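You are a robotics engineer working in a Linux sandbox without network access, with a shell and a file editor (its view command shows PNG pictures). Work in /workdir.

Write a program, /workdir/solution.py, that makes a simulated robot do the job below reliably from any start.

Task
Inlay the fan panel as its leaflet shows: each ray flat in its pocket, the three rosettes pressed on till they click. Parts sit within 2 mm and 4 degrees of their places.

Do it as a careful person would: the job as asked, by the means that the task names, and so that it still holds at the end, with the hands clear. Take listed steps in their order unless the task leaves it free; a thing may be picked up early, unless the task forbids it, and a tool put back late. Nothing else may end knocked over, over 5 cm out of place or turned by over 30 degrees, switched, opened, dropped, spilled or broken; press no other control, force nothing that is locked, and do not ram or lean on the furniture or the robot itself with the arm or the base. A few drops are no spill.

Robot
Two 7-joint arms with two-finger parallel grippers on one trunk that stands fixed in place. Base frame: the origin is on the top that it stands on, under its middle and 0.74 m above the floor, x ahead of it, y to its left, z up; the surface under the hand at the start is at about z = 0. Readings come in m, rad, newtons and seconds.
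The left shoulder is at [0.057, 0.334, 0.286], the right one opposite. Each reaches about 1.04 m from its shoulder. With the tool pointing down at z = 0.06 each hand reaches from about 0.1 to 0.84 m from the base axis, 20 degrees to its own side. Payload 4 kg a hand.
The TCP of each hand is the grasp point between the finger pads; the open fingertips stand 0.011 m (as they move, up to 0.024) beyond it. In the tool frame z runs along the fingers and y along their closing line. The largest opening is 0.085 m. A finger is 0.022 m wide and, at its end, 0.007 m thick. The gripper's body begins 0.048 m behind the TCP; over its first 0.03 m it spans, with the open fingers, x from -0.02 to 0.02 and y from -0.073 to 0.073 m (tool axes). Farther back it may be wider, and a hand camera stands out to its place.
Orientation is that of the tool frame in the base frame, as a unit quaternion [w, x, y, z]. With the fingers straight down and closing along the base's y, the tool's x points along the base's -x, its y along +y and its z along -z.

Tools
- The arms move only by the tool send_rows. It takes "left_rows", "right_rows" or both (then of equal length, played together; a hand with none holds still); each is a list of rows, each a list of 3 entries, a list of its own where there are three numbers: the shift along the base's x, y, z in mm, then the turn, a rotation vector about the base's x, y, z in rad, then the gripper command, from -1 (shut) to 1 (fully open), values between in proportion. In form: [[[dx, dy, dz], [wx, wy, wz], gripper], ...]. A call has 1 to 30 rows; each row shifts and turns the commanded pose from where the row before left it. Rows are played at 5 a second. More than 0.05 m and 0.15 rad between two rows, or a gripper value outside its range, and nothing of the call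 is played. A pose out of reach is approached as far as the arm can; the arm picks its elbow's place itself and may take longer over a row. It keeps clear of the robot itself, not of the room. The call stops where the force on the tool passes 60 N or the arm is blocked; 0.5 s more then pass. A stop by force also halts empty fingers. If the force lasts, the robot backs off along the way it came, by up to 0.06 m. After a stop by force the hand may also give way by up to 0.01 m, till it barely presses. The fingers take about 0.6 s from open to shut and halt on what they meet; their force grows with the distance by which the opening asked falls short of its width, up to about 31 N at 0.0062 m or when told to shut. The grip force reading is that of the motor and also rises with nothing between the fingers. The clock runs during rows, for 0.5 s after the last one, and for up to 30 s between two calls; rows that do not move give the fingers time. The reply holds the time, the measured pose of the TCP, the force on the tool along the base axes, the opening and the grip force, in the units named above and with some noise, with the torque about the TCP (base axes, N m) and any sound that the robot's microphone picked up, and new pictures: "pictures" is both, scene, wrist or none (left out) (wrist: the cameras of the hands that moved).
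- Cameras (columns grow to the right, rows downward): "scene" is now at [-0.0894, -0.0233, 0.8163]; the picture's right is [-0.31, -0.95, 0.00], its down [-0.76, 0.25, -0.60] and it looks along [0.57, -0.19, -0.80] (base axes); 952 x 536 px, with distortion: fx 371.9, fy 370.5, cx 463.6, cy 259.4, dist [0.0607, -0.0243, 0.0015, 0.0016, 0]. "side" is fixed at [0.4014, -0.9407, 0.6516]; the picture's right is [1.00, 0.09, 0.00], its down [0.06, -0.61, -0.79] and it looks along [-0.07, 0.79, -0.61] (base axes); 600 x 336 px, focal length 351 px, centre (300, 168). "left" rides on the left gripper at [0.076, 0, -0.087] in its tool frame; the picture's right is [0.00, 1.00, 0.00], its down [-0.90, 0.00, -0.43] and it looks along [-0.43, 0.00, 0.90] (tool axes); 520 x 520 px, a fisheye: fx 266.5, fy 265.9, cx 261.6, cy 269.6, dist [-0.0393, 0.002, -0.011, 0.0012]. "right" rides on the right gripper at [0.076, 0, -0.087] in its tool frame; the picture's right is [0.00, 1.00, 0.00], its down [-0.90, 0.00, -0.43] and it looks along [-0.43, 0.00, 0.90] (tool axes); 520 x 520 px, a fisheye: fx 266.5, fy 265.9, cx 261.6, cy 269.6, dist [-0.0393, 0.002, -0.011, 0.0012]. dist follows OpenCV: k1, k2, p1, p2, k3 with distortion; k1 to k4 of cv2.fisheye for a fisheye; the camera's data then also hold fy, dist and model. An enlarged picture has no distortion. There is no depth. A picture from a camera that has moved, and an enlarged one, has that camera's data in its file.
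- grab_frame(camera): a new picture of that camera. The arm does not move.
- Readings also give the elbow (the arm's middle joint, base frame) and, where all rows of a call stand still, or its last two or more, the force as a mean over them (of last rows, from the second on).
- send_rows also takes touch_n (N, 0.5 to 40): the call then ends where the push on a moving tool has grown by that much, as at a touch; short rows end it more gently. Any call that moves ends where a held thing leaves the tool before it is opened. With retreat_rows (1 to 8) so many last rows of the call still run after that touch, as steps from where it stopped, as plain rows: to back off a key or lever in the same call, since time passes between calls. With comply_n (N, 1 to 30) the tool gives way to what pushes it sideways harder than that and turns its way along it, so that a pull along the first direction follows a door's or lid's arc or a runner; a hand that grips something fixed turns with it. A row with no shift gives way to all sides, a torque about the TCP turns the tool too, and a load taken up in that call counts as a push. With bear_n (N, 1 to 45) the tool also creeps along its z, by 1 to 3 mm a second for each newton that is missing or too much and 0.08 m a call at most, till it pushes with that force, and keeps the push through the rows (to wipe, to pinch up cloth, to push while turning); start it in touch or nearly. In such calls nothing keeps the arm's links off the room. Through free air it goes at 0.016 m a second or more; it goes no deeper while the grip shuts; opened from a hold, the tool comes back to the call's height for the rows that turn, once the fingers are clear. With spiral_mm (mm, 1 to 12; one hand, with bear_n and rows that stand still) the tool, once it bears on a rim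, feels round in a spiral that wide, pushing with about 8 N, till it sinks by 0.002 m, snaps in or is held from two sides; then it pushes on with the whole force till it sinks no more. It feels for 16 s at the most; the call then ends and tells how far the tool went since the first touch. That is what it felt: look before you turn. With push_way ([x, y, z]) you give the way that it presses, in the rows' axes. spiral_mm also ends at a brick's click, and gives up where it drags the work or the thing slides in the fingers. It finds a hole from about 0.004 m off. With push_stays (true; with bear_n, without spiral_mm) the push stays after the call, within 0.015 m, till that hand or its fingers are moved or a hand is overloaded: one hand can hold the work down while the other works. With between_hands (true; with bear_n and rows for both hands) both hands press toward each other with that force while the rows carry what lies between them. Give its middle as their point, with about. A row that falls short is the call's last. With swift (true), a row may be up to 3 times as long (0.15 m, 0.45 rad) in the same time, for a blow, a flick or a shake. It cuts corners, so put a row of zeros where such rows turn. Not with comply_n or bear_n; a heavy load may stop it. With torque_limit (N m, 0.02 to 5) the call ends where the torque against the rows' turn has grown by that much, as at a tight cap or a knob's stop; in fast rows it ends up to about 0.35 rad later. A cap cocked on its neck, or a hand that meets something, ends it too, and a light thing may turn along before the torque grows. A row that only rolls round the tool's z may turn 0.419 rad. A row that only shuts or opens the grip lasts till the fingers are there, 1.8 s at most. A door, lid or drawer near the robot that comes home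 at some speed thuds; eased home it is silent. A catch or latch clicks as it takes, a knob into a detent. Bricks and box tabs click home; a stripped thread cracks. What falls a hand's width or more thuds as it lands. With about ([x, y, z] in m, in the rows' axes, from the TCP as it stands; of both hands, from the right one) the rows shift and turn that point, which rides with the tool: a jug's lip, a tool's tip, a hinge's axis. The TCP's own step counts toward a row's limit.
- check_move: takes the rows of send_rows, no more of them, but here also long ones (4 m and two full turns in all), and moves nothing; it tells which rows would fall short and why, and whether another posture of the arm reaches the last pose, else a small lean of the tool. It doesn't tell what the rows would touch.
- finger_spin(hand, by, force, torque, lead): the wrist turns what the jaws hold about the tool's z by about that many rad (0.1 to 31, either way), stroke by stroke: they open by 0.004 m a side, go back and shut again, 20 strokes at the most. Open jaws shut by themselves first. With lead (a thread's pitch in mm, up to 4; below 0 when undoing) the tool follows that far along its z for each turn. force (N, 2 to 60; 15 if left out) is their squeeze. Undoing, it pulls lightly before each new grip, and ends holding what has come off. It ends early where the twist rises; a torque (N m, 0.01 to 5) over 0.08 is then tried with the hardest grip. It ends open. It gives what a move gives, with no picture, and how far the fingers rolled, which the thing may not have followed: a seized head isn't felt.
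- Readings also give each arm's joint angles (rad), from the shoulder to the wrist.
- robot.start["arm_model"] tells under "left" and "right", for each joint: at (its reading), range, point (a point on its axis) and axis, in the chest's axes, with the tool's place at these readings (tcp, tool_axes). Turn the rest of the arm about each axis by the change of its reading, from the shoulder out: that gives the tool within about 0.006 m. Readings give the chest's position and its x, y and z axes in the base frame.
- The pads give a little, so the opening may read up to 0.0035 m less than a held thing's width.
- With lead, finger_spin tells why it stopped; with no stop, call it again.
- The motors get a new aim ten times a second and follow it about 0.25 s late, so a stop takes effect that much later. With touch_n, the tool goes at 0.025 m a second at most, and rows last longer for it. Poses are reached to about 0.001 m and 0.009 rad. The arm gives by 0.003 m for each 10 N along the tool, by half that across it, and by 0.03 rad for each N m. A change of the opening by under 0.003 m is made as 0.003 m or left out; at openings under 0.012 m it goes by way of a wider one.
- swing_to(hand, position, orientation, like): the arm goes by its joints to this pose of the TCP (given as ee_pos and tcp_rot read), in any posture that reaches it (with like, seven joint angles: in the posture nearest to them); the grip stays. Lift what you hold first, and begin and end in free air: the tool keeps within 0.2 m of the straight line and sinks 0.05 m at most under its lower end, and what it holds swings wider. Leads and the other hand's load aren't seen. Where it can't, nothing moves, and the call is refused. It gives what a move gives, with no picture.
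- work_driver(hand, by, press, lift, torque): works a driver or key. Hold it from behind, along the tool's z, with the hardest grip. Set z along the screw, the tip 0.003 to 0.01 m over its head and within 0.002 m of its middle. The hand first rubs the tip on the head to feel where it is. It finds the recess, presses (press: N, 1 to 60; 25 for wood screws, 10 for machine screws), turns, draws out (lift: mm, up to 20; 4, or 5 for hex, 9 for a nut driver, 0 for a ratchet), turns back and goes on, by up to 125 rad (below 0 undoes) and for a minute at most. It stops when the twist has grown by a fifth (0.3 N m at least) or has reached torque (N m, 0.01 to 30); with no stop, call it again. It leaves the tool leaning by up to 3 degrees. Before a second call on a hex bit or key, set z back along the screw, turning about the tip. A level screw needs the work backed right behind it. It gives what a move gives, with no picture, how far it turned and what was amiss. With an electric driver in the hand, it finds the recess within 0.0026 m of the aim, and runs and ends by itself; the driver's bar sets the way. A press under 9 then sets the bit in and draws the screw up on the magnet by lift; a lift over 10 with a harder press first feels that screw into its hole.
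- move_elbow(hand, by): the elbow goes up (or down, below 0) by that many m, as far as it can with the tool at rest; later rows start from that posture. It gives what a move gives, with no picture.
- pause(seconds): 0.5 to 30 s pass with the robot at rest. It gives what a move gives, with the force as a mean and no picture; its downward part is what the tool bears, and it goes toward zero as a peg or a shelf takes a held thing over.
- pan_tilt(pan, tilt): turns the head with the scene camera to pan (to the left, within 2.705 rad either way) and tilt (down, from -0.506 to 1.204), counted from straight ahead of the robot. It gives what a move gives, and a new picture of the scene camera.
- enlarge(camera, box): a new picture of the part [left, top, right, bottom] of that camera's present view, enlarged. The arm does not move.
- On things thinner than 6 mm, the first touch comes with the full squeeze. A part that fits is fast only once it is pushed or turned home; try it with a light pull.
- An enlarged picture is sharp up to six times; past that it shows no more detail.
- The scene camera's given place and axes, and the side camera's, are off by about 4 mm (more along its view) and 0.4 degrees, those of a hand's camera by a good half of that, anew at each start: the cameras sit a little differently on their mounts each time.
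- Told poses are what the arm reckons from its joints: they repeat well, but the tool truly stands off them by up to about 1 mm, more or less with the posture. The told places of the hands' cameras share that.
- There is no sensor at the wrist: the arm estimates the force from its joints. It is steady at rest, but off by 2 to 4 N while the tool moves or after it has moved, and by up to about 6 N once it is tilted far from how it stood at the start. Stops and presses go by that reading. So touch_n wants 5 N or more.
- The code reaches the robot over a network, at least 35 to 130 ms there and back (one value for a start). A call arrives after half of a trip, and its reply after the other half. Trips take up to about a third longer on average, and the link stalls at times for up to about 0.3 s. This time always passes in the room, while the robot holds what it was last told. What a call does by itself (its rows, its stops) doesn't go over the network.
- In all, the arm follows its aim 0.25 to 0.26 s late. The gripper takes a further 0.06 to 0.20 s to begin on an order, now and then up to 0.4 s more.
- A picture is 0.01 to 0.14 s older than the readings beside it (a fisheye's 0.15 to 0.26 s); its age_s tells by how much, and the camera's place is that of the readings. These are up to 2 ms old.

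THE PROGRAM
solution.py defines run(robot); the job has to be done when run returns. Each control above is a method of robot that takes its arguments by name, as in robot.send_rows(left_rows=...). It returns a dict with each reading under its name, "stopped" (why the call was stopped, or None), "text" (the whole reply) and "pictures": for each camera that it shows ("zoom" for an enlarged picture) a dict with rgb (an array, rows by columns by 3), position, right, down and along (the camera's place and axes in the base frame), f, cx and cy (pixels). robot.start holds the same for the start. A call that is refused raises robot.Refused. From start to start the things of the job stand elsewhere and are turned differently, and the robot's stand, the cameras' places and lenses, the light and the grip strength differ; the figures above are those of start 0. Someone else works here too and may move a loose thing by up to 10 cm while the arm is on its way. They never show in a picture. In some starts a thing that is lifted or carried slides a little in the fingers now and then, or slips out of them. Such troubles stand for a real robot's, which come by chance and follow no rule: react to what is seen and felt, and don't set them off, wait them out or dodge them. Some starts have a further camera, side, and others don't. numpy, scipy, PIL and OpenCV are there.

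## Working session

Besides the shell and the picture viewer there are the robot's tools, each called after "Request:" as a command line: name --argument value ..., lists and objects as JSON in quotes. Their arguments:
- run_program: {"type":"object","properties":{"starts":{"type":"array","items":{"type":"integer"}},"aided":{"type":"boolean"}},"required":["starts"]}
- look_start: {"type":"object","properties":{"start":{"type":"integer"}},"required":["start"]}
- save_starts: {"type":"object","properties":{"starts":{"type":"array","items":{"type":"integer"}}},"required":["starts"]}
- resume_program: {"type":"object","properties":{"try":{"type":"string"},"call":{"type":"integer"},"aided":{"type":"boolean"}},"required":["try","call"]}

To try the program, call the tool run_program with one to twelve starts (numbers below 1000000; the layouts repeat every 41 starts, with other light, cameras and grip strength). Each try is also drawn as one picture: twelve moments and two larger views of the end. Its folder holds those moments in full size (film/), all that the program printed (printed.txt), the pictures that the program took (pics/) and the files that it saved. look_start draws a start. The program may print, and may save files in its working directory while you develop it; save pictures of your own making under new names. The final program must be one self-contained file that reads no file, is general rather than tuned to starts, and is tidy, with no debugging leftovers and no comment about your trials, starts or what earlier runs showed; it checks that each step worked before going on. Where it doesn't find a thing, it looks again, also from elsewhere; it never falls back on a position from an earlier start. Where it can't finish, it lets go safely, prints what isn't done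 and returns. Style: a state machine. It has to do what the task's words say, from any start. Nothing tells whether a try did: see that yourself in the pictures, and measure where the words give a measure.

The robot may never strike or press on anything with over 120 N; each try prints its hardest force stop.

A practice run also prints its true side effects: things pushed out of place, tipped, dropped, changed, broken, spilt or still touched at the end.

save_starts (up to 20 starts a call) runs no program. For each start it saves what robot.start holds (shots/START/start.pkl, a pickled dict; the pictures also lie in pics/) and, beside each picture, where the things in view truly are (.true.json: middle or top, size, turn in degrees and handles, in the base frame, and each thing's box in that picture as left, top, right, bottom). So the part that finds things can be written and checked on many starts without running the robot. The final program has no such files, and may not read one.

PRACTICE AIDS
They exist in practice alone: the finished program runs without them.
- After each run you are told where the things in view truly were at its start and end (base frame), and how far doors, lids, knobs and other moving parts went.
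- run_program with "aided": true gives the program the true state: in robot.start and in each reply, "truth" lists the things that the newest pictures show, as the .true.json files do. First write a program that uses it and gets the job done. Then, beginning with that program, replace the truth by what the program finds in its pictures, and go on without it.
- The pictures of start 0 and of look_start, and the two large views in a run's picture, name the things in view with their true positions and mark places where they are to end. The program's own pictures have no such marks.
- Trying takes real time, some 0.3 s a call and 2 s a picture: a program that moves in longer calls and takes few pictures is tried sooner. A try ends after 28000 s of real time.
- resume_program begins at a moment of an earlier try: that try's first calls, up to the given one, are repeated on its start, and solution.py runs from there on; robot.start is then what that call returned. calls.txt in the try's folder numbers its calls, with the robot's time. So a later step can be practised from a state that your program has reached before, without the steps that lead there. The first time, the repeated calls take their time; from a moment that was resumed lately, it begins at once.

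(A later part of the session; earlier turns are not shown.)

```bash
cd /workdir && ls && wc -l main.py && awk 'length>120' main.py | wc -l && sed -n 1,400p main.py
```

```text
__pycache__
dev
main.py
mk.sh
pics
runs
shots
solution.py
start0
tmp
tools.py
v.png
v2.png
1543 main.py
0
"""Inlay the fan panel: nine rays into their pockets, then three rosettes onto their pegs.

Everything is found with the hand cameras, by fitting the known shapes to the edges in a picture.
A held part and the panel are measured from the same camera place, so that the errors of arm and
camera cancel where it counts. Lengths are in mm, angles in rad, poses are 4 x 4 matrices.
"""
from contextlib import suppress
from dataclasses import dataclass
from functools import partial
from itertools import product

import cv2
import numpy as np
from numpy.linalg import inv, norm
from scipy.optimize import least_squares, linear_sum_assignment
from scipy.spatial.transform import Rotation


# ------------------------------------------------------------------ geometry

def frame(shift=(0, 0, 0), turn=(0, 0, 0)):
    pose = np.eye(4)
    pose[:3, :3] = Rotation.from_rotvec(turn).as_matrix()
    pose[:3, 3] = shift
    return pose


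def level(x=0, y=0, z=0, yaw=0):
    return frame((x, y, z), (0, 0, yaw))


def raised(pose, by):
    return level(z=by) @ pose


def put(pose, points):
    return np.asarray(points, float) @ pose[:3, :3].T + pose[:3, 3]


def turn_of(pose):
    return Rotation.from_matrix(pose[:3, :3]).as_rotvec()


def yaw_of(pose):
    return np.arctan2(pose[1, 0], pose[0, 0])


def tilt_of(pose):
    return np.arccos(np.clip(pose[2, 2], -1, 1))


def toppled(pose):
    return tilt_of(pose) > np.radians(35)


def wrap(angle, period=2 * np.pi):
    return (angle + period / 2) % period - period / 2


def gap(a, b):
    """Distance and angle between two poses."""
    between = inv(a) @ b
    return norm(between[:3, 3]), norm(turn_of(between))


def blend(a, b, share):
    """The pose that lies this share of the way from a to b."""
    between = inv(a) @ b
    return a @ frame(share * between[:3, 3], share * turn_of(between))


def circle(x, y, radius, count=32):
    angles = np.arange(count) * 2 * np.pi / count
    return np.c_[x + radius * np.cos(angles), y + radius * np.sin(angles)]


def mirrored(half):
    """Anticlockwise outline from its lower half, given from the left end to the right end."""
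    half = np.array(half, float)
    return np.vstack([half, half[-2:0:-1] * (1, -1)])


def inset(outline, by):
    side = np.roll(outline, -1, 0) - outline
    after = side[:, ::-1] * (-1, 1) / norm(side, axis=1, keepdims=True)
    before = np.roll(after, 1, 0)
    return outline + by * (after + before) / (1 + (after * before).sum(1, keepdims=True))


def layers(*rings):
    """Corners of a convex solid from its (outline, height) rings."""
    return np.vstack([np.c_[outline, np.full(len(outline), z)] for outline, z in rings])


def block(xs, ys, zs):
    return np.array([(x, y, z) for x in np.linspace(*xs, 3) for y in np.linspace(*ys, 3) for z in zs])


def along_sides(corners, counts):
    """Points and directions along a closed line, so many on each of its sides."""
    sides = np.roll(corners, -1, 0) - corners
    index = np.repeat(np.arange(len(corners)), counts)
    share = (np.arange(len(index)) - (np.cumsum(counts) - counts)[index] + 0.5) / counts[index]
    return corners[index] + share[:, None] * sides[index], sides[index]


ANY, DARKER_INSIDE, NEW_MATERIAL = range(3)     # what marks an edge in a picture
EDGE = np.dtype([("point", float, 3), ("direction", float, 3), ("kind", int), ("wall", float), ("weight", float),
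                 ("hue", float, 2), ("hue_range", float)])


def edge_samples(points, directions, kind, wall=0.0, weight=1.0, hue=np.nan, hue_range=1.0):
    """Points on an edge; wall is the height of a face that rises from it to a second edge, hue that of its body."""
    samples = np.zeros(len(points), EDGE)
    for name, value in zip(EDGE.names, (points, directions, kind, wall, weight, hue, hue_range)):
        samples[name] = value
    return samples


# ------------------------------------------------------------------ the kit

DOWN = np.diag([-1.0, 1.0, -1.0, 1.0])      # the tool pointing down, at no yaw
FINGERTIP = np.array([(-11, 0, 24), (11, 0, 24)], float)      # its corners when shut, in the tool's frame
LEANS = (0, 5, -5, 10, -10, 15, -15, 20, -20, 26, -26, 32, 38, 44)      # degrees; the camera rises with them
PINCH_SLACK = np.radians(25)                # by this much the fingers themselves turn a rim that they pinch
LAY_ROLL = np.radians(48)                   # a pinched part that leans so far falls onto its underside
PART_HEIGHT = 23.0
BOARD_TOP, POCKET_FLOOR, PANEL_TOP, HUB_TOP, PEG_HEIGHT = 9.0, 20.0, 27.0, 32.0, 10.0


def tips_at(tool, x, z):
    """The tool, shifted till its shut fingertips stand over (x, 0) and reach down to z."""
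    tips = put(tool, FINGERTIP)
    return frame((x - tips[:, 0].mean(), -tips[:, 1].mean(), z - tips[:, 2].min())) @ tool


@dataclass(eq=False)
class Shape:
    """A part in its own frame, whose origin is the middle of its underside."""
    name: str
    outline: np.ndarray
    body: list              # convex solids
    wall: float             # the height of the body's upright side
    handle: np.ndarray      # the ridge or boss that the fingers take
    width: float            # of the handle where it is taken
    shoulder: float         # the height down to which the fingertips may go
    entry: float            # how far over its home it first meets the panel
    petals: int             # 1 for a ray
    topple: float           # its tilt where it lies on handle and rim
    hue_range: float        # how far sheen and shade shift the hue over its face

    @property
    def half_width(self):
        return self.outline[:, 1].max()

    @property
    def opening(self):
        """Of the fingers as they come down over the handle."""
        return self.width + 18

    def edges(self, view, pose):
        """Samples of the silhouettes of body and handle."""
        solids = self.body + [self.handle]
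        covered = view.cover([put(pose, solid) for solid in solids])
        from_top = put(inv(pose), view.pose[:3, 3])[2] > 0
        hue = view.median(view.hues, self.face(pose))
        found = []
        for solid in solids:
            pixels = view.pixels(put(pose, solid))
            hull = cv2.convexHull(pixels.astype(np.float32), returnPoints=False)[:, 0]
            lengths = norm(np.roll(pixels[hull], -1, 0) - pixels[hull], axis=1)
            points, directions = along_sides(solid[hull], np.ceil(lengths / 5).astype(int).clip(0, 150))
            at, outward = view.across(pose, points, directions)
            outer = view.pick(covered, at + 2.5 * outward) == 0
            samples = edge_samples(points, directions, np.where(outer, NEW_MATERIAL, ANY),
                                   (self.wall - points[:, 2]).clip(0), np.where(outer, 1.0, 0.4), hue, self.hue_range)
            found.append(samples[points[:, 2] > self.shoulder + 4 if solid is self.handle and from_top else outer])
        return np.concatenate(found)

    def solids(self, pose):
        return [put(pose, solid) for solid in self.body + [self.handle]]

    def face(self, pose):
        """Spots all over the part's face."""
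        return put(pose, layers(*[(self.outline * share, 10) for share in (0.2, 0.35, 0.5, 0.65, 0.8)]))

    def lowest(self, pose):
        return np.vstack(self.solids(pose))[:, 2].min()

    def resting(self, pose):
        """The ways in which the part may rest about this pose: upright first, then toppled to each side."""
        middle = (0, 0, PART_HEIGHT / 3)
        axes = circle(0, 0, self.topple, 2 if self.petals == 1 else 8)
        for x, y in [(0, 0), *axes]:
            turned = level(yaw=yaw_of(pose)) @ frame(turn=(x, y, 0))
            shift = put(pose, middle) - put(turned, middle)
            yield level(*shift[:2], self.lowest(pose) - self.lowest(turned)) @ turned

    def apart(self, pose, other):
        """The most by which the outline at one pose stands beside that at another, seen from above."""
        rim = layers((self.outline, 0))
        return norm((put(pose, rim) - put(other, rim))[:, :2], axis=1).max()

    def grips(self):
        """(lean in degrees, pose of the tool in the part's frame) for each way to take the handle.

        The fingers stand in line with a rosette's petals: set askew, they would turn it as they press.
        """
        for heading, lean in product(np.linspace(0, 2 * np.pi, max(self.petals, 2), endpoint=False), LEANS):
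            tool = level(yaw=heading) @ frame(turn=(0, np.radians(lean), 0)) @ DOWN
            along = 0 if self.petals > 1 else np.clip(18 + 50 * tool[0, 2], 18, 36)
            yield lean, tips_at(tool, along, self.shoulder)


def ray_shape():
    outline = mirrored([(-62.5, 0), (-57.95, -5.36), (36.35, -21.97), (54.6, -17.1), (62.5, 0)])
    plate = layers((inset(outline, 1.2), 0), (outline, 2), (outline, 10), (inset(outline, 1.6), 12))
    ridge = layers(*[(circle(x, 0, radius - less, 12), z) for x, radius in ((-21.5, 5.5), (38.2, 10.5))
                     for z, less in ((12, 0), (20.3, 0), (22, 0.4), (PART_HEIGHT, 3))])
    return Shape("ray", outline, [plate], 10, ridge, width=20, shoulder=12.5, entry=PANEL_TOP - POCKET_FLOOR,
                 petals=1, topple=np.radians(136), hue_range=0.1)


def rosette_shape(name, petals, radii, boss, topple):
    angles = np.linspace(-1, 1, 9) * np.pi / petals
    radii = np.r_[radii[:0:-1], radii]
    rims = [np.c_[radii * np.cos(angles + turn), radii * np.sin(angles + turn)]
            for turn in np.arange(petals) * 2 * np.pi / petals]
    wedges = [np.vstack([rim, np.roll(rim[[0, -1]], 1, 0) * -0.2]) for rim in rims]
    knob = layers(*[(circle(0, 0, boss * share), z)
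                    for z, share in ((4.5, 1), (17.6, 1), (21, 0.72), (PART_HEIGHT, 0.35))])
    return Shape(name, np.vstack(rims), [layers((wedge, 0), (wedge, 4.5)) for wedge in wedges], 4.5, knob,
                 width=2 * boss, shoulder=9.0, entry=PEG_HEIGHT, petals=petals, topple=np.radians(topple),
                 hue_range=0.2)


RAY = ray_shape()
LARGE = rosette_shape("large rosette", 12, [47.1, 46.7, 45.5, 43.6, 41.5], boss=15.0, topple=155)
SMALL = rosette_shape("small rosette", 8, [21.15, 20.95, 20.4, 19.6, 18.6], boss=9.6, topple=128)

# The panel's frame has its origin on the table under the hub; the fan opens toward +y.
POCKET_ANGLES = np.radians(np.arange(10, 180, 20))
POCKET = mirrored([(36.44, 0), (41.38, -5.84), (136.11, -22.51), (154.61, -17.49), (162.8, 0)])
PANEL_OUTLINE = np.vstack([circle(0, 0, 176, 120)[:61], [(-184, 0), (-184, -52), (184, -52), (184, 0)]])
PANEL_MIDDLE = (0, 60, PANEL_TOP)
PANEL_BORDER = layers((circle(0, 0, 169, 120)[2:59], PANEL_TOP))        # bare oak between pockets and rim


def rim_samples(corners, kind):
    lengths = norm(np.roll(corners, -1, 0) - corners, axis=1)
    return edge_samples(*along_sides(corners, np.ceil(lengths / 3).astype(int)), kind)


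POCKET_RIMS = [rim_samples(put(level(yaw=angle), layers((POCKET, PANEL_TOP))), DARKER_INSIDE)
               for angle in POCKET_ANGLES]
HUB_RIM = rim_samples(layers((circle(0, 0, 30, 48), HUB_TOP)), ANY)
PANEL_RIM = rim_samples(layers((PANEL_OUTLINE, PANEL_TOP)), NEW_MATERIAL)


def panel_edges(view, pose, inlaid=()):
    """Samples of the rims of hub and pockets and of the panel's silhouette, where no inlaid part hides them."""
    rim = PANEL_RIM.copy()
    facing = np.cross(rim["direction"], put(inv(pose), view.pose[:3, 3]) - rim["point"])[:, 2] < 0
    rim["point"][facing, 2], rim["wall"][facing] = 0, PANEL_TOP
    samples = np.concatenate(POCKET_RIMS + [HUB_RIM, rim])
    hidden = view.cover([solid for place in inlaid for solid in place.shape.solids(pose @ place.pose)], margin=2)
    return samples[view.pick(hidden, view.pixels(put(pose, samples["point"]))) == 0]


@dataclass(eq=False)
class Place:
    """Where a part belongs, in the panel's frame."""
    name: str
    step: int               # in the leaflet
    shape: Shape
    wood: str
    pose: np.ndarray
    filled: bool = False
    attempts: int = 0

    def poses(self, panel):
        """The poses of the part at home, one for each petal that may point along the panel."""
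        petals = self.shape.petals
        return [panel @ self.pose @ level(yaw=2 * np.pi * k / petals) for k in range(petals)]

    def miss(self, panel, pose):
        """How far a part at this pose is from home: sideways, upward, and its angle."""
        home = min(self.poses(panel), key=lambda home: gap(home, pose)[1])
        off = inv(home) @ pose
        return norm(off[:2, 3]), off[2, 3], norm(turn_of(off))


def leaflet_places():
    woods = "walnut lime cherry lime walnut lime cherry lime walnut".split()
    steps = {"walnut": 2, "cherry": 3, "lime": 4}
    places = [Place(f"{wood} ray in pocket {k + 1}", steps[wood], RAY, wood,
                    level(yaw=angle) @ level(99.7, 0, POCKET_FLOOR))
              for k, (wood, angle) in enumerate(zip(woods, POCKET_ANGLES))]
    places.append(Place("large rosette", 5, LARGE, "cherry", level(0, 0, HUB_TOP)))
    places += [Place(f"{side} small rosette", 6, SMALL, "walnut", level(x, -27, PANEL_TOP))
               for side, x in (("right", 158), ("left", -158))]
    return places


@dataclass(eq=False)
class Part:
    shape: Shape
    wood: str
    pose: np.ndarray
    support: float = 0.0    # the share of its outline that the picture bore out
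    missed: bool = False    # whether the fingers failed to take its handle

    @property
    def pinch_opening(self):
        return self.shape.wall + 19 if toppled(self.pose) else 85

    def pinches(self, bed):
        """(lean, tool at the part, tool that lays it upright on the bed) for each way to move an awkward part."""
        return self.rim_pinches(bed) if toppled(self.pose) else self.end_pinches(bed)

    def end_pinches(self, bed):
        """A ray is taken by the two ends of its ridge, where the fingers need no room beside it."""
        middle = (self.shape.handle[:, 0].min() + self.shape.handle[:, 0].max()) / 2
        for heading, lean, aside, end in product((-np.pi / 2, np.pi / 2), (0, 10, -10, 20), (0, 5, -5), (0, np.pi)):
            tool = level(yaw=heading) @ frame(turn=(0, np.radians(lean), 0)) @ DOWN
            tool = level(y=aside) @ tips_at(tool, middle, self.shape.shoulder) @ level(z=10)    # wide fingers are short
            yield lean, self.pose @ tool, bed @ level(yaw=end) @ tool

    def rim_pinches(self, bed):
        """A toppled part is taken by its raised rim, and leant on its other rim to fall flat."""
        rim = put(self.pose, layers((self.shape.outline, self.shape.wall / 2)))
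        top = rim[rim[:, 2].argmax()]
        at_top = level(*top, np.arctan2(-self.pose[0, 2], self.pose[1, 2]))     # the handle faces its +y
        along = -put(inv(at_top), self.pose[:3, 3])[0]
        overhang = tilt_of(self.pose) - np.pi / 2
        roll = overhang - np.clip(overhang, -PINCH_SLACK, PINCH_SLACK)
        across, height = self.shape.half_width * np.array([1 - 2 * np.sin(LAY_ROLL), 2 * np.cos(LAY_ROLL)])
        for heading, lean, end in product((0, np.pi), (0, 10, -10, 20), (0, np.pi)):
            tool = level(yaw=heading) @ frame(turn=(0, np.radians(lean), 0)) @ DOWN @ level(z=-12)
            yield (lean, at_top @ frame(turn=(-roll, 0, 0)) @ tool,
                   bed @ level(yaw=end) @ frame((along, across, height), (LAY_ROLL, 0, 0)) @ tool)


# ------------------------------------------------------------------ seeing

# Tones (log green, log red/green, log green/blue), counted from that of the oak panel.
TONES = {"walnut": (-0.7, 0.04, -0.28), "cherry": (-0.35, 0.25, -0.03), "lime": (0.24, -0.12, -0.22),
         "oak": (-0.1, 0.0, 0.0), "shaded oak": (-0.7, 0.05, 0.08), "table": (-0.2, -0.41, -0.28),
         "board": (-0.05, -0.28, -0.5), "paper": (0.5, -0.17, -0.36), "grey": (-1.0, -0.19, -0.39),
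         "yellow": (0.1, 0.0, 0.7)}
TONE_SPREAD = (0.35, 0.06, 0.1)
WOODS = {"walnut": ["walnut"], "cherry": ["cherry"], "lime": ["lime", "paper"]}     # bright light bleaches lime
OPPONENT = np.array([[0.3, 0.5, 0.2], [1.2, -1.2, 0], [0.5, 0.5, -1.0]], np.float32)
NUDGES = [frame(nudge[:3], nudge[3:]) for nudge in 1e-4 * np.eye(6)]
CELL = 3.0                                  # mm for each cell of a view from above


def tones(rgb):
    logs = np.log(np.asarray(rgb, np.float32) + 4)
    return np.stack([logs[..., 1], logs[..., 0] - logs[..., 1], logs[..., 1] - logs[..., 2]], -1)


def unlikeness(seen, material):
    return (((seen - TONES[material]) / TONE_SPREAD) ** 2).sum(-1)


def likeness(rgb, oak):
    """For each material, how likely it is that the colours show it."""
    seen = tones(rgb) - oak
    misfit = np.array([unlikeness(seen, material) for material in TONES])
    weights = np.exp((misfit.min(0) - misfit) / 2)
    return dict(zip(TONES, (weights / weights.sum(0)).astype(np.float32)))


def camera_pose(picture):
    axes = np.array([picture["right"], picture["down"], picture["along"]], float).T
    return frame(1000 * np.array(picture["position"]), Rotation.from_matrix(axes).as_rotvec())


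def project(lens, points):
    """Pixels of points that are given in the camera's frame."""
    flat = points[..., :2] / np.maximum(points[..., 2:], 1.0)
    if lens.get("model") == "fisheye":
        radius = np.maximum(norm(flat, axis=-1, keepdims=True), 1e-9)
        angle = np.arctan(radius).clip(0, 1.25)
        flat = flat / radius * angle * np.polyval([*lens["dist"][::-1], 1], angle ** 2)
    return flat * (lens["f"], lens.get("fy", lens["f"])) + (lens["cx"], lens["cy"])


def gripper_solids(tool, opening):
    """Blocks that hold the fingers and their links at this opening."""
    half = opening / 2
    tip = 24 - 52.5 * (1 - np.sqrt(1 - ((half - 4.8) / 57.15) ** 2))
    blocks = [block((-12, 12), (half - 1, half + 8), (tip - 40, tip + 1)),
              block((-9, 9), (half, half + 15), (tip - 40, tip - 3)),
              block((-15, 15), (half - 1, half + 22), (tip - 52, tip - 32)),
              block((-21, 21), (half / 2 + 5, half / 2 + 28), (-75, tip - 47)),
              block((-21, 21), (half / 2 + 28, half / 2 + 52), (-75, tip - 47)),
              block((-30, 38), (0, 45), (-90, -66))]
    blocks += [corners * (1, -1, 1) for corners in blocks]
```

```bash
cd /workdir && cp main.py solution.py && sed -n 400,820p main.py
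```

```text
    blocks += [corners * (1, -1, 1) for corners in blocks]
    return [put(tool, corners) for corners in blocks]


class View:
    """A picture of a hand camera, with what is known to stand in the way masked out."""

    def __init__(self, picture, hand):
        self.lens = picture
        self.rgb = np.ascontiguousarray(picture["rgb"])
        self.told = camera_pose(picture)
        self.pose = self.told @ hand.camera_error
        self.inverse = inv(self.pose)
        self.colours = cv2.GaussianBlur(self.rgb.astype(np.float32) @ OPPONENT.T, (0, 0), 0.8)
        self.hues = cv2.GaussianBlur(np.ascontiguousarray(tones(self.rgb)[..., 1:]), (0, 0), 1.1)
        height, width = self.rgb.shape[:2]
        self.clear = np.zeros((height, width), np.uint8)
        self.clear[4:-4, 4:-4] = 1
        if picture.get("model") == "fisheye":
            rows, columns = np.ogrid[:height, :width]
            self.clear[np.hypot(columns - picture["cx"], rows - picture["cy"]) > 0.93 * picture["f"]] = 0
        self.hide(gripper_solids(hand.pose, hand.opening))

    def pixels(self, points):
        return project(self.lens, put(self.inverse, points))

    def pick(self, image, pixels):
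        """The image's values at these pixels; 0 outside of it."""
        height, width = image.shape[:2]
        columns, rows = np.rint(pixels).astype(int).T
        inside = (columns >= 0) & (columns < width) & (rows >= 0) & (rows < height)
        return image[rows.clip(0, height - 1), columns.clip(0, width - 1)] * inside

    def median(self, image, points):
        """The image's median over those of the points that are in sight; NaN if they are too few."""
        pixels = self.pixels(points)
        columns, rows = np.rint(pixels[self.pick(self.clear, pixels) > 0]).astype(int).T
        return np.median(image[rows, columns], 0) if len(rows) >= 5 else np.full(image.shape[2], np.nan)

    def cover(self, solids, margin=0):
        """A mask of the convex solids, grown by so many pixels."""
        mask = np.zeros_like(self.clear)
        for solid in solids:
            hull = cv2.convexHull(np.rint(self.pixels(solid).clip(-4000, 4000) * 4).astype(np.int32))
            cv2.fillConvexPoly(mask, hull, 1, shift=2)
        return cv2.dilate(mask, np.ones((2 * margin + 1,) * 2, np.uint8))

    def hide(self, solids):
        self.clear[self.cover(solids, margin=3) > 0] = 0

    def across(self, pose, points, directions):
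        """Where points of a line appear, and the line's normal there."""
        at = self.pixels(put(pose, points))
        step = directions / norm(directions, axis=1, keepdims=True) * 0.05
        tangent = self.pixels(put(pose, points + step)) - at
        return at, tangent[:, ::-1] * (1, -1) / (norm(tangent, axis=1, keepdims=True) + 1e-12)

    @staticmethod
    def profiles(image, at, normal, offsets):
        """The image's values along each normal, at each of the offsets."""
        tangent = normal[:, ::-1] * (-1, 1)
        grid = (at[:, None, None] + offsets[:, None, None] * normal[:, None, None]
                + np.arange(-2, 3)[:, None] * tangent[:, None, None]).reshape(len(at), -1, 2)
        return cv2.remap(image, grid.astype(np.float32), None, cv2.INTER_CUBIC,
                         borderMode=cv2.BORDER_REPLICATE).reshape(len(at), len(offsets), 5, -1).mean(2)

    def slopes(self, image, at, normal, offsets):
        """The image's change along each normal, at each of the offsets."""
        profile = self.profiles(image, at, normal, np.r_[offsets[0] - 0.5, offsets, offsets[-1] + 0.5])
        return profile[:, 2:] - profile[:, :-2]

    def seek(self, pose, samples, reach):
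        """The samples in sight, how each shifts with the pose, and the offset and strength of its edge."""
        at, normal = self.across(pose, samples["point"], samples["direction"])
        seen = self.pick(self.clear, at) > 0
        samples, at, normal = samples[seen], at[seen], normal[seen]
        if len(samples) < 25:
            return None
        offsets = np.arange(-reach - 0.5, reach + 0.51, 0.5)
        kind = samples["kind"][:, None]
        slope = self.slopes(self.colours, at, normal, offsets)
        size = np.where(kind == DARKER_INSIDE, (-slope[..., 0]).clip(0), norm(slope, axis=2))
        wall_top = self.pixels(put(pose, samples["point"] + samples["wall"][:, None] * (0, 0, 1)))
        hue, second = (norm(self.slopes(self.hues, line, normal, offsets), axis=2) for line in (at, wall_top))
        within = self.profiles(self.hues, at, normal, offsets - 2.5)
        no_wall = ((at - wall_top) * normal).sum(1, keepdims=True) < 2
        foreign = norm(within - samples["hue"][:, None], axis=2) / samples["hue_range"][:, None]
        parting = (hue + np.minimum(second, 2 * hue)) / (1 + np.nan_to_num(foreign * no_wall) ** 4)
        merit = np.where(kind == NEW_MATERIAL, np.sqrt(size) * parting, size)
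        before, peak, after = size[:, :-2], size[:, 1:-1], size[:, 2:]
        merit = merit[:, 1:-1] * (peak > before) * (peak >= after) * np.exp(-0.5 * (offsets[1:-1] / reach) ** 2)
        best = np.arange(len(at)), merit.argmax(1)
        fine = 0.25 * (before - after)[best] / np.minimum((before - 2 * peak + after)[best], -1e-6)
        real = (merit[best] > 0) & ((kind[:, 0] != NEW_MATERIAL) | (hue[:, 1:-1][best] > 0.012))
        shifts = [((self.pixels(put(pose @ nudge, samples["point"])) - at) * normal).sum(1) / 1e-4 for nudge in NUDGES]
        return samples, np.stack(shifts, 1), offsets[1:-1][best[1]] + fine.clip(-0.5, 0.5), peak[best] * real

    def from_above(self, z):
        """The picture laid on the level z: colours, where they count, and each cell's place."""
        span = np.arange(-1.05, 1.05, CELL / (self.pose[2, 3] - z)) * (self.pose[2, 3] - z)
        xs, ys = np.meshgrid(span + self.pose[0, 3], span + self.pose[1, 3])
        places = np.stack([xs, ys, np.full_like(xs, z)], -1)
        grid = self.pixels(places).astype(np.float32)
        rgb = cv2.remap(cv2.GaussianBlur(self.rgb, (0, 0), 0.7), grid, None, cv2.INTER_LINEAR)
        return rgb, cv2.remap(self.clear, grid, None, cv2.INTER_NEAREST).astype(np.float32), places


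def fit(views, edges, start, spread, reaches):
    """Move a pose till its edges lie on the pictures', held to the start by the spread of each axis.

    Gives the pose and the share of the visible outline that has an edge under it, in the worst view.
    """
    pose, support = start, 0.0
    prior = np.diag(1 / np.square(spread, dtype=float))
    for reach in reaches:
        found = [view.seek(pose, edges(view, pose), reach) for view in views]
        if None in found:
            return start, 0.0
        samples, slopes, offset, strength = map(np.concatenate, zip(*found))
        drift = inv(start) @ pose
        pull = prior @ np.r_[drift[:3, 3], turn_of(drift)]
        step = np.zeros(6)
        for scale in np.maximum(reach * np.array([1, 0.5, 0.3, 0.2, 0.2]), 0.4):
            weight = samples["weight"] * (strength / 8).clip(0, 1) / (1 + ((offset - slopes @ step) / scale) ** 2)
            weighted = slopes.T * weight / max(1.0, scale) ** 2
            step = np.linalg.solve(weighted @ slopes + prior, weighted @ offset - pull)
        pose = pose @ frame(step[:3], step[3:])
        support = min(np.average((np.abs(offset - slopes @ step) < 0.9 * len(views)) & (strength > 2.5),
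                                 weights=samples["weight"] ** 3) for samples, slopes, offset, strength in found)
    return pose, support


def best_of(fits):
    return max(fits, key=lambda fitted: fitted[1])


def either_way_up(fitter, shape, guess, spread, missed=False):
    """The fit of a loose part; unless it plainly lies level, each way to rest is tried, and a tilt has to pay.

    Face and underside have the same outline: the face wins a tie, unless the fingers have missed the handle.
    """
    def merit(fitted):
        pose, support = fitted
        if toppled(pose) and (tilt_of(pose) > np.radians(160) or shape.lowest(pose) < -5):
            return -1.0
        return support - np.clip(0.6 * tilt_of(pose) - 0.02, 0, 0.1) - 0.04 * (toppled(pose) != missed)

    upright, *tumbled = shape.resting(guess)
    fits = [fitter(upright, np.multiply(spread, (1, 1, 1, 0.01, 0.01, 1)))]
    if fits[0][1] < 0.85 or toppled(guess):
        fits += [fitter(start, spread) for start in [guess] + [upright] * int(toppled(guess)) + tumbled]
        fits.append(fitter(best_of(fits)[0] @ frame((0, 0, shape.wall), (np.pi, 0, 0)), spread))
    pose, support = max(fits, key=merit)
    return pose, support - 0.1 * toppled(pose)


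def matches(mask, valid, outline, angles, cell, border):
    """For each cell, how well the outline set there encloses the mask, and at which of the angles."""
    half = int((norm(outline, axis=1).max() + border) / cell) + 2
    evidence = ((mask - 0.3) * valid).astype(np.float32)
    best, turned = np.full(mask.shape, -1, np.float32), np.zeros(mask.shape)
    for angle in angles:
        corners = put(level(yaw=angle), layers((outline, 0)))[:, :2] / cell + half
        inside = cv2.fillPoly(np.zeros((2 * half + 1,) * 2, np.uint8), [np.rint(corners * 8).astype(np.int32)],
                              1, shift=3)
        distance = cv2.distanceTransform(1 - inside, cv2.DIST_L2, 3) * cell
        around = (distance > 0) & (distance <= border)
        score = cv2.filter2D(evidence, -1, inside / inside.sum() - around / around.sum(),
                             borderType=cv2.BORDER_CONSTANT)
        turned[score > best] = angle
        best = np.maximum(best, score)
    return best, turned


def fit_panel(view, guess, inlaid=(), spread=(10, 10, 0.1, 0.001, 0.001, 0.1), reaches=(6, 4, 2, 2)):
    """The panel's pose near the guess, and its support."""
    return fit([view], partial(panel_edges, inlaid=inlaid), guess, spread, reaches)


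def fan_fits(view, guess, inlaid, *options):
    """Fits of the panel from starts that are whole pockets apart, the best first."""
    return sorted((fit_panel(view, guess @ level(yaw=np.radians(20 * pockets)), inlaid, *options)
                   for pockets in range(-4, 5)), key=lambda fitted: -fitted[1])


def find_panel(view, inlaid):
    """The panel's pose wherever it lies in the view; None unless that tells one pocket from the next."""
    rgb, valid, places = (image[::2, ::2] for image in view.from_above(PANEL_TOP))
    warmth = tones(rgb)[..., 1:].sum(-1)
    wooden = np.clip((warmth - np.percentile(warmth[valid > 0], 15) - 0.2) / 0.15, 0, 1)
    score, turned = matches(wooden, valid, PANEL_OUTLINE - PANEL_MIDDLE[:2], np.radians(np.arange(0, 360, 4)),
                            2 * CELL, 16)
    cell = np.unravel_index(score.argmax(), score.shape)
    guess = level(*places[cell], turned[cell]) @ frame(np.negative(PANEL_MIDDLE))
    spread = (20, 20, 5, 0.01, 0.01, 0.1)
    near, _ = fit_panel(view, guess, inlaid, spread, (10, 8, 6, 4))
    (pose, support), *others = fan_fits(view, near, inlaid, spread)
    rival = max((rival for other, rival in others if gap(pose, other)[1] > 0.1), default=0.0)
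    return pose if support > max(rival + 0.06, 0.75) else None


def find_leaflet(views, oak, panel):
    """The middle of the leaflet's foot, a wide edge beyond the panel that is pale on its far side, or None."""
    kernel = np.zeros((int(LEAFLET_WIDTH / CELL) | 1, 19), np.float32)
    kernel[:, 11:] = 1 / kernel[:, 11:].size
    best, foot = 0.6, None
    for view in views:
        rgb, valid, places = view.from_above(0)
        masks = likeness(rgb, oak)
        pale = (masks["paper"] + masks["lime"] + masks["board"]) * valid
        behind, before = (cv2.filter2D(pale, -1, side, borderType=cv2.BORDER_CONSTANT)
                          for side in (kernel, kernel[:, ::-1].copy()))
        score = (behind - before) * (places[..., 0] > put(panel, PANEL_MIDDLE)[0])
        cell = np.unravel_index((score - places[..., 0] / 1000).argmax(), score.shape)
        if score[cell] > best:
            best, foot = score[cell], places[cell]
    return foot


def wood_at(view, shape, pose, oak):
    """The wood that the view shows on a part at this pose, or None."""
    seen = tones(view.median(view.rgb, shape.face(pose))) - oak
    misfit, wood = min((unlikeness(seen, look), wood) for wood, looks in WOODS.items() for look in looks)
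    return wood if misfit < 12 else None


def amiss(view, place, panel, oak):
    """Whether the view plainly shows the bare panel at a place, or a wood that does not belong there."""
    seen = tones(view.median(view.rgb, place.shape.face(panel @ place.pose))) - oak
    return any(unlikeness(seen, other) + 4 < unlikeness(seen, place.wood) for other in (*WOODS, "oak", "shaded oak"))


def outside(outline, pose, point):
    """How far a point lies outside of an outline at this pose; below 0 within it."""
    x, y, _ = put(inv(pose), point)
    return -cv2.pointPolygonTest(outline.astype(np.float32), (x, y), True)


def find_parts(view, kinds, oak, panel, inlaid):
    """The loose parts of these (shape, wood) kinds that a wide view shows."""
    rgb, valid, places = view.from_above(BOARD_TOP + 11)
    masks, parts = likeness(rgb, oak), []
    for shape, wood in kinds:
        angles = np.arange(0, 2 * np.pi, np.radians(6)) if shape is RAY else np.arange(4) * np.pi / 2 / shape.petals
        alike = [solid for place in inlaid if place.wood == wood for solid in place.shape.solids(panel @ place.pose)]
        taken = view.pick(view.cover(alike), view.pixels(places).reshape(-1, 2)).reshape(valid.shape)
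        mask = sum(masks[look] for look in WOODS[wood])
        score, turned = matches(mask, valid * (1 - taken), shape.outline, angles, CELL, 10)
        for _ in range(8):
            cell = np.unravel_index(score.argmax(), score.shape)
            if score[cell] < 0.4:
                break
            middle, eye = places[cell], view.pose[:3, 3]
            ground = PANEL_TOP if outside(PANEL_OUTLINE, panel, middle) < 0 else BOARD_TOP
            middle = middle + (eye - middle) * (ground - BOARD_TOP) / (eye[2] - middle[2])
            pose, support = either_way_up(partial(fit, [view], shape.edges, reaches=(6, 4, 3, 2, 2)), shape,
                                          level(*middle[:2], ground, turned[cell]), (10, 10, 4, 0.15, 0.1, 0.2))
            enough = 0.9 - score[cell] / 2 if shape is RAY else 0.7     # a ray's shaded side hardly shows
            if support > enough and wood_at(view, shape, pose, oak) == wood:
                parts.append(Part(shape, wood, pose, support))
            score[norm(places - places[cell], axis=-1) < 28] = -1
    return parts


def fit_part(views, shape, guess, spread):
    """Pose and support of a part near the guess in close views; other tilts are tried if need be."""
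    scale = views[0].lens["f"] / put(views[0].inverse, guess[:3, 3])[2]
    reaches = [*np.rint(np.clip(scale * np.array([5, 3.5, 2, 1.2]), 3, 36)), 3, 2, 2]
    best = best_of(fit(views, shape.edges, guess, spread, reaches[first:]) for first in (3, 0))
    for turn in np.kron(np.diag(np.minimum(spread[3:], (0.35, 0.15, 0.15))), [[1], [-1]]):
        if best[1] > 0.85:
            break
        start = guess @ frame((0, 0, 8), turn) @ level(z=-8)
        best = best_of([best, fit(views, shape.edges, start, spread, reaches)])
    return best


# ------------------------------------------------------------------ moving

WRIST = (0, 0, -310)                        # the wrist's centre in the tool's frame
WRIST_RANGE = (252, 718)                    # its distances from the shoulder that the elbow allows
LANE_X = 330.0                              # out of the shoulders' dead zones, short of the leaflet
LEAFLET_WIDTH, LEAFLET_HEIGHT, LEAFLET_DEPTH, LEAFLET_SLOPE = 420.0, 265.0, 195.0, 0.6
COLUMNS = np.array([(15, 0, 58, 130), (60, 330, 52, 330), (60, -330, 52, 330)])     # x, y, radius, height
HAND_BALLS = np.array([(0, 0, 5, 22), (0, 35, -45, 30), (0, -35, -45, 30), (76, 0, -90, 28),
                       (-58, 0, -100, 28), (45, 0, -155, 50), (0, 0, -150, 48), (0, 0, -230, 48),
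                       (0, 0, -310, 58)], float)


def wrists_apart(a, b):
    return norm(put(a, WRIST) - put(b, WRIST))


def clearance(tools, leaflet, load=None):
    """The least room between a hand at these poses, with its load, and the leaflet, wall and robot."""
    balls = HAND_BALLS if load is None else np.vstack([HAND_BALLS, np.c_[load, np.full(len(load), 5)]])
    x, y, z = np.concatenate([put(tool, balls[:, :3]) for tool in tools]).T
    rooms = [np.maximum(np.hypot(x - cx, y - cy) - radius, z - height) for cx, cy, radius, height in COLUMNS]
    if leaflet is not None:
        face = (leaflet[0] + LEAFLET_SLOPE * z - x) / np.hypot(1, LEAFLET_SLOPE)
        rooms.append(np.max([face, np.abs(y - leaflet[1]) - LEAFLET_WIDTH / 2, z - LEAFLET_HEIGHT], 0))
        rooms.append(leaflet[0] + LEAFLET_DEPTH - x)
    return (np.min(rooms, 0) - np.tile(balls[:, 3], len(tools))).min()


class Hand:
    """One arm with its gripper and camera."""

    def __init__(self, robot, name):
        self.robot, self.name = robot, name
        self.side = 1 if name == "left" else -1
        self.shoulder = np.array([60.0, 330.0 * self.side, 286.0])
        self.camera_error = np.eye(4)
        self.oak = None
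        self.parked = False
        self.clicked = False
        self.shunned = []                   # poses that did not serve for the present part
        self.tried = []                     # grips that have had a go at it
        self.grip = 1.0
        self.read(robot.start)
        self.aim = self.pose                # where the rows sent so far lead; the arm scatters about it
        self.lens = robot.start["pictures"].get(name) or robot.grab_frame(camera=name)["pictures"][name]
        self.mount = inv(self.pose) @ camera_pose(self.lens)
        self.first_view = View(self.lens, self)

    def read(self, reply):
        self.reply = reply
        self.clicked |= "snap" in str(reply.get("heard")) or "click" in str(reply.get("heard"))
        w, x, y, z = reply[f"{self.name}_tcp_rot"]
        self.pose = frame(1000 * np.array(reply[f"{self.name}_ee_pos"]), Rotation.from_quat((x, y, z, w)).as_rotvec())
        self.opening = 1000 * reply[f"{self.name}_grip_width"]
        self.push = reply[f"{self.name}_wrist_force"][2]
        joints, bearing = reply[f"{self.name}_joint angles"], self.bearing(self.pose)
        rough = bearing + self.side * (np.pi - joints[6])
        self.yaw = rough + wrap(self.split(self.pose)[1] - rough)
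        self.twisted = abs(joints[0] + self.side * bearing) > 1.2

    @staticmethod
    def split(pose):
        """A tool pose as its lean from straight down (a rotation vector) and its yaw."""
        axis = np.cross((0, 0, -1), pose[:3, 2])
        lean = axis / max(norm(axis), 1e-12) * np.arccos(np.clip(-pose[2, 2], -1, 1))
        return lean, yaw_of(frame(turn=-lean) @ pose @ DOWN)

    def bearing(self, pose):
        """The direction from the shoulder to the wrist, seen from above."""
        x, y, _ = put(pose, WRIST) - self.shoulder
        return np.arctan2(y, x)

    def winding(self, pose):
        """The yaw by which to reach a pose, and how far that winds the wrist from mid-range."""
        middle = self.bearing(pose) + np.pi * self.side
        wound = wrap(self.split(pose)[1] - middle)
        return middle + wound, abs(wound)

    def reaches(self, pose):
        return WRIST_RANGE[0] < norm(put(pose, WRIST) - self.shoulder) < WRIST_RANGE[1]

    def tries_at(self, pick):
        return sum(np.less(gap(pick, other), (12, 0.2)).all() for other in self.tried)

    def path(self, start, yaw, goals, step, swing=0.13):
        """Poses from the start through the goals, no more than step and swing apart, and the last yaw."""
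        poses = []
        for goal in goals:
            (lean, _), (goal_lean, goal_yaw) = self.split(start), self.split(goal)
            shift, turn = goal[:3, 3] - start[:3, 3], wrap(goal_yaw - yaw)
            if abs(turn) > 0.35 or norm(shift[:2]) > 100:
                turn = self.winding(goal)[0] - yaw
            count = int(max(norm(shift) / step, (abs(turn) + norm(goal_lean - lean)) / swing)) + 1
            poses += [frame(start[:3, 3] + share * shift, lean + share * (goal_lean - lean))
                      @ level(yaw=yaw + share * turn) @ DOWN for share in np.arange(1, count + 1) / count]
            start, yaw = goal, yaw + turn
        return poses, yaw

    def route(self, start, yaw, goal, leaflet, load=None):
        """Goals that lead to a pose: straight, or by way of the free lane where that has more room."""
        def in_lane(pose):
            return level(x=LANE_X - pose[0, 3]) @ pose

        def merit(goals):
            poses = self.path(start, yaw, goals, 30, 0.25)[0]
            return min(clearance(poses, leaflet, load), 20) - 10 * sum(not self.reaches(pose) for pose in poses)

        return max(([goal], [in_lane(start), goal], [in_lane(goal), goal], [in_lane(start), in_lane(goal), goal]),
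                   key=lambda goals: merit(goals) - len(goals))

    def rows(self, poses):
        return [[(after[:3, 3] - before[:3, 3]).tolist(), turn_of(after @ inv(before)).tolist(), self.grip]
                for before, after in zip([self.aim] + poses, poses)]

    def can_follow(self, goals):
        rows = self.rows(self.path(self.aim, self.yaw, goals, 400, 0.8)[0])
        try:
            return "fall short" not in self.robot.check_move(**{f"{self.name}_rows": rows})["text"]
        except self.robot.Refused:
            return False

    def send(self, poses, **options):
        """Play one row to each pose; tells whether all were played to their end."""
        self.parked = False
        self.read(self.robot.send_rows(**{f"{self.name}_rows": self.rows(poses)}, **options))
        if "left the tool" in str(self.reply["stopped"]):
            print(f"A part has slipped out of the {self.name} hand.")
        played = self.reply["stopped"] is None and "out of reach" not in self.reply["text"]
        self.aim = blend(poses[-1], self.pose, 0.35) if played and "bear_n" not in options else self.pose
        return played

    def move(self, *goals, step=35, **options):
        """Go through the goals and come to rest; tells whether the hand arrived."""
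        poses = self.path(self.aim, self.yaw, goals, step)[0] + [goals[-1]]
        legs = np.array_split(poses, len(poses) // 28 + 1)
        return all(self.send(list(leg), **options) for leg in legs) and gap(self.pose, goals[-1])[0] < 6

    def feel(self, goal, force, near=0.0):
        """Go toward the goal till something is touched; tells whether the hand came so near to it.

        The force reading is rough, so a touch farther off counts only if it is felt again on the same spot.
        """
        for _ in range(4):
            before = self.pose
```

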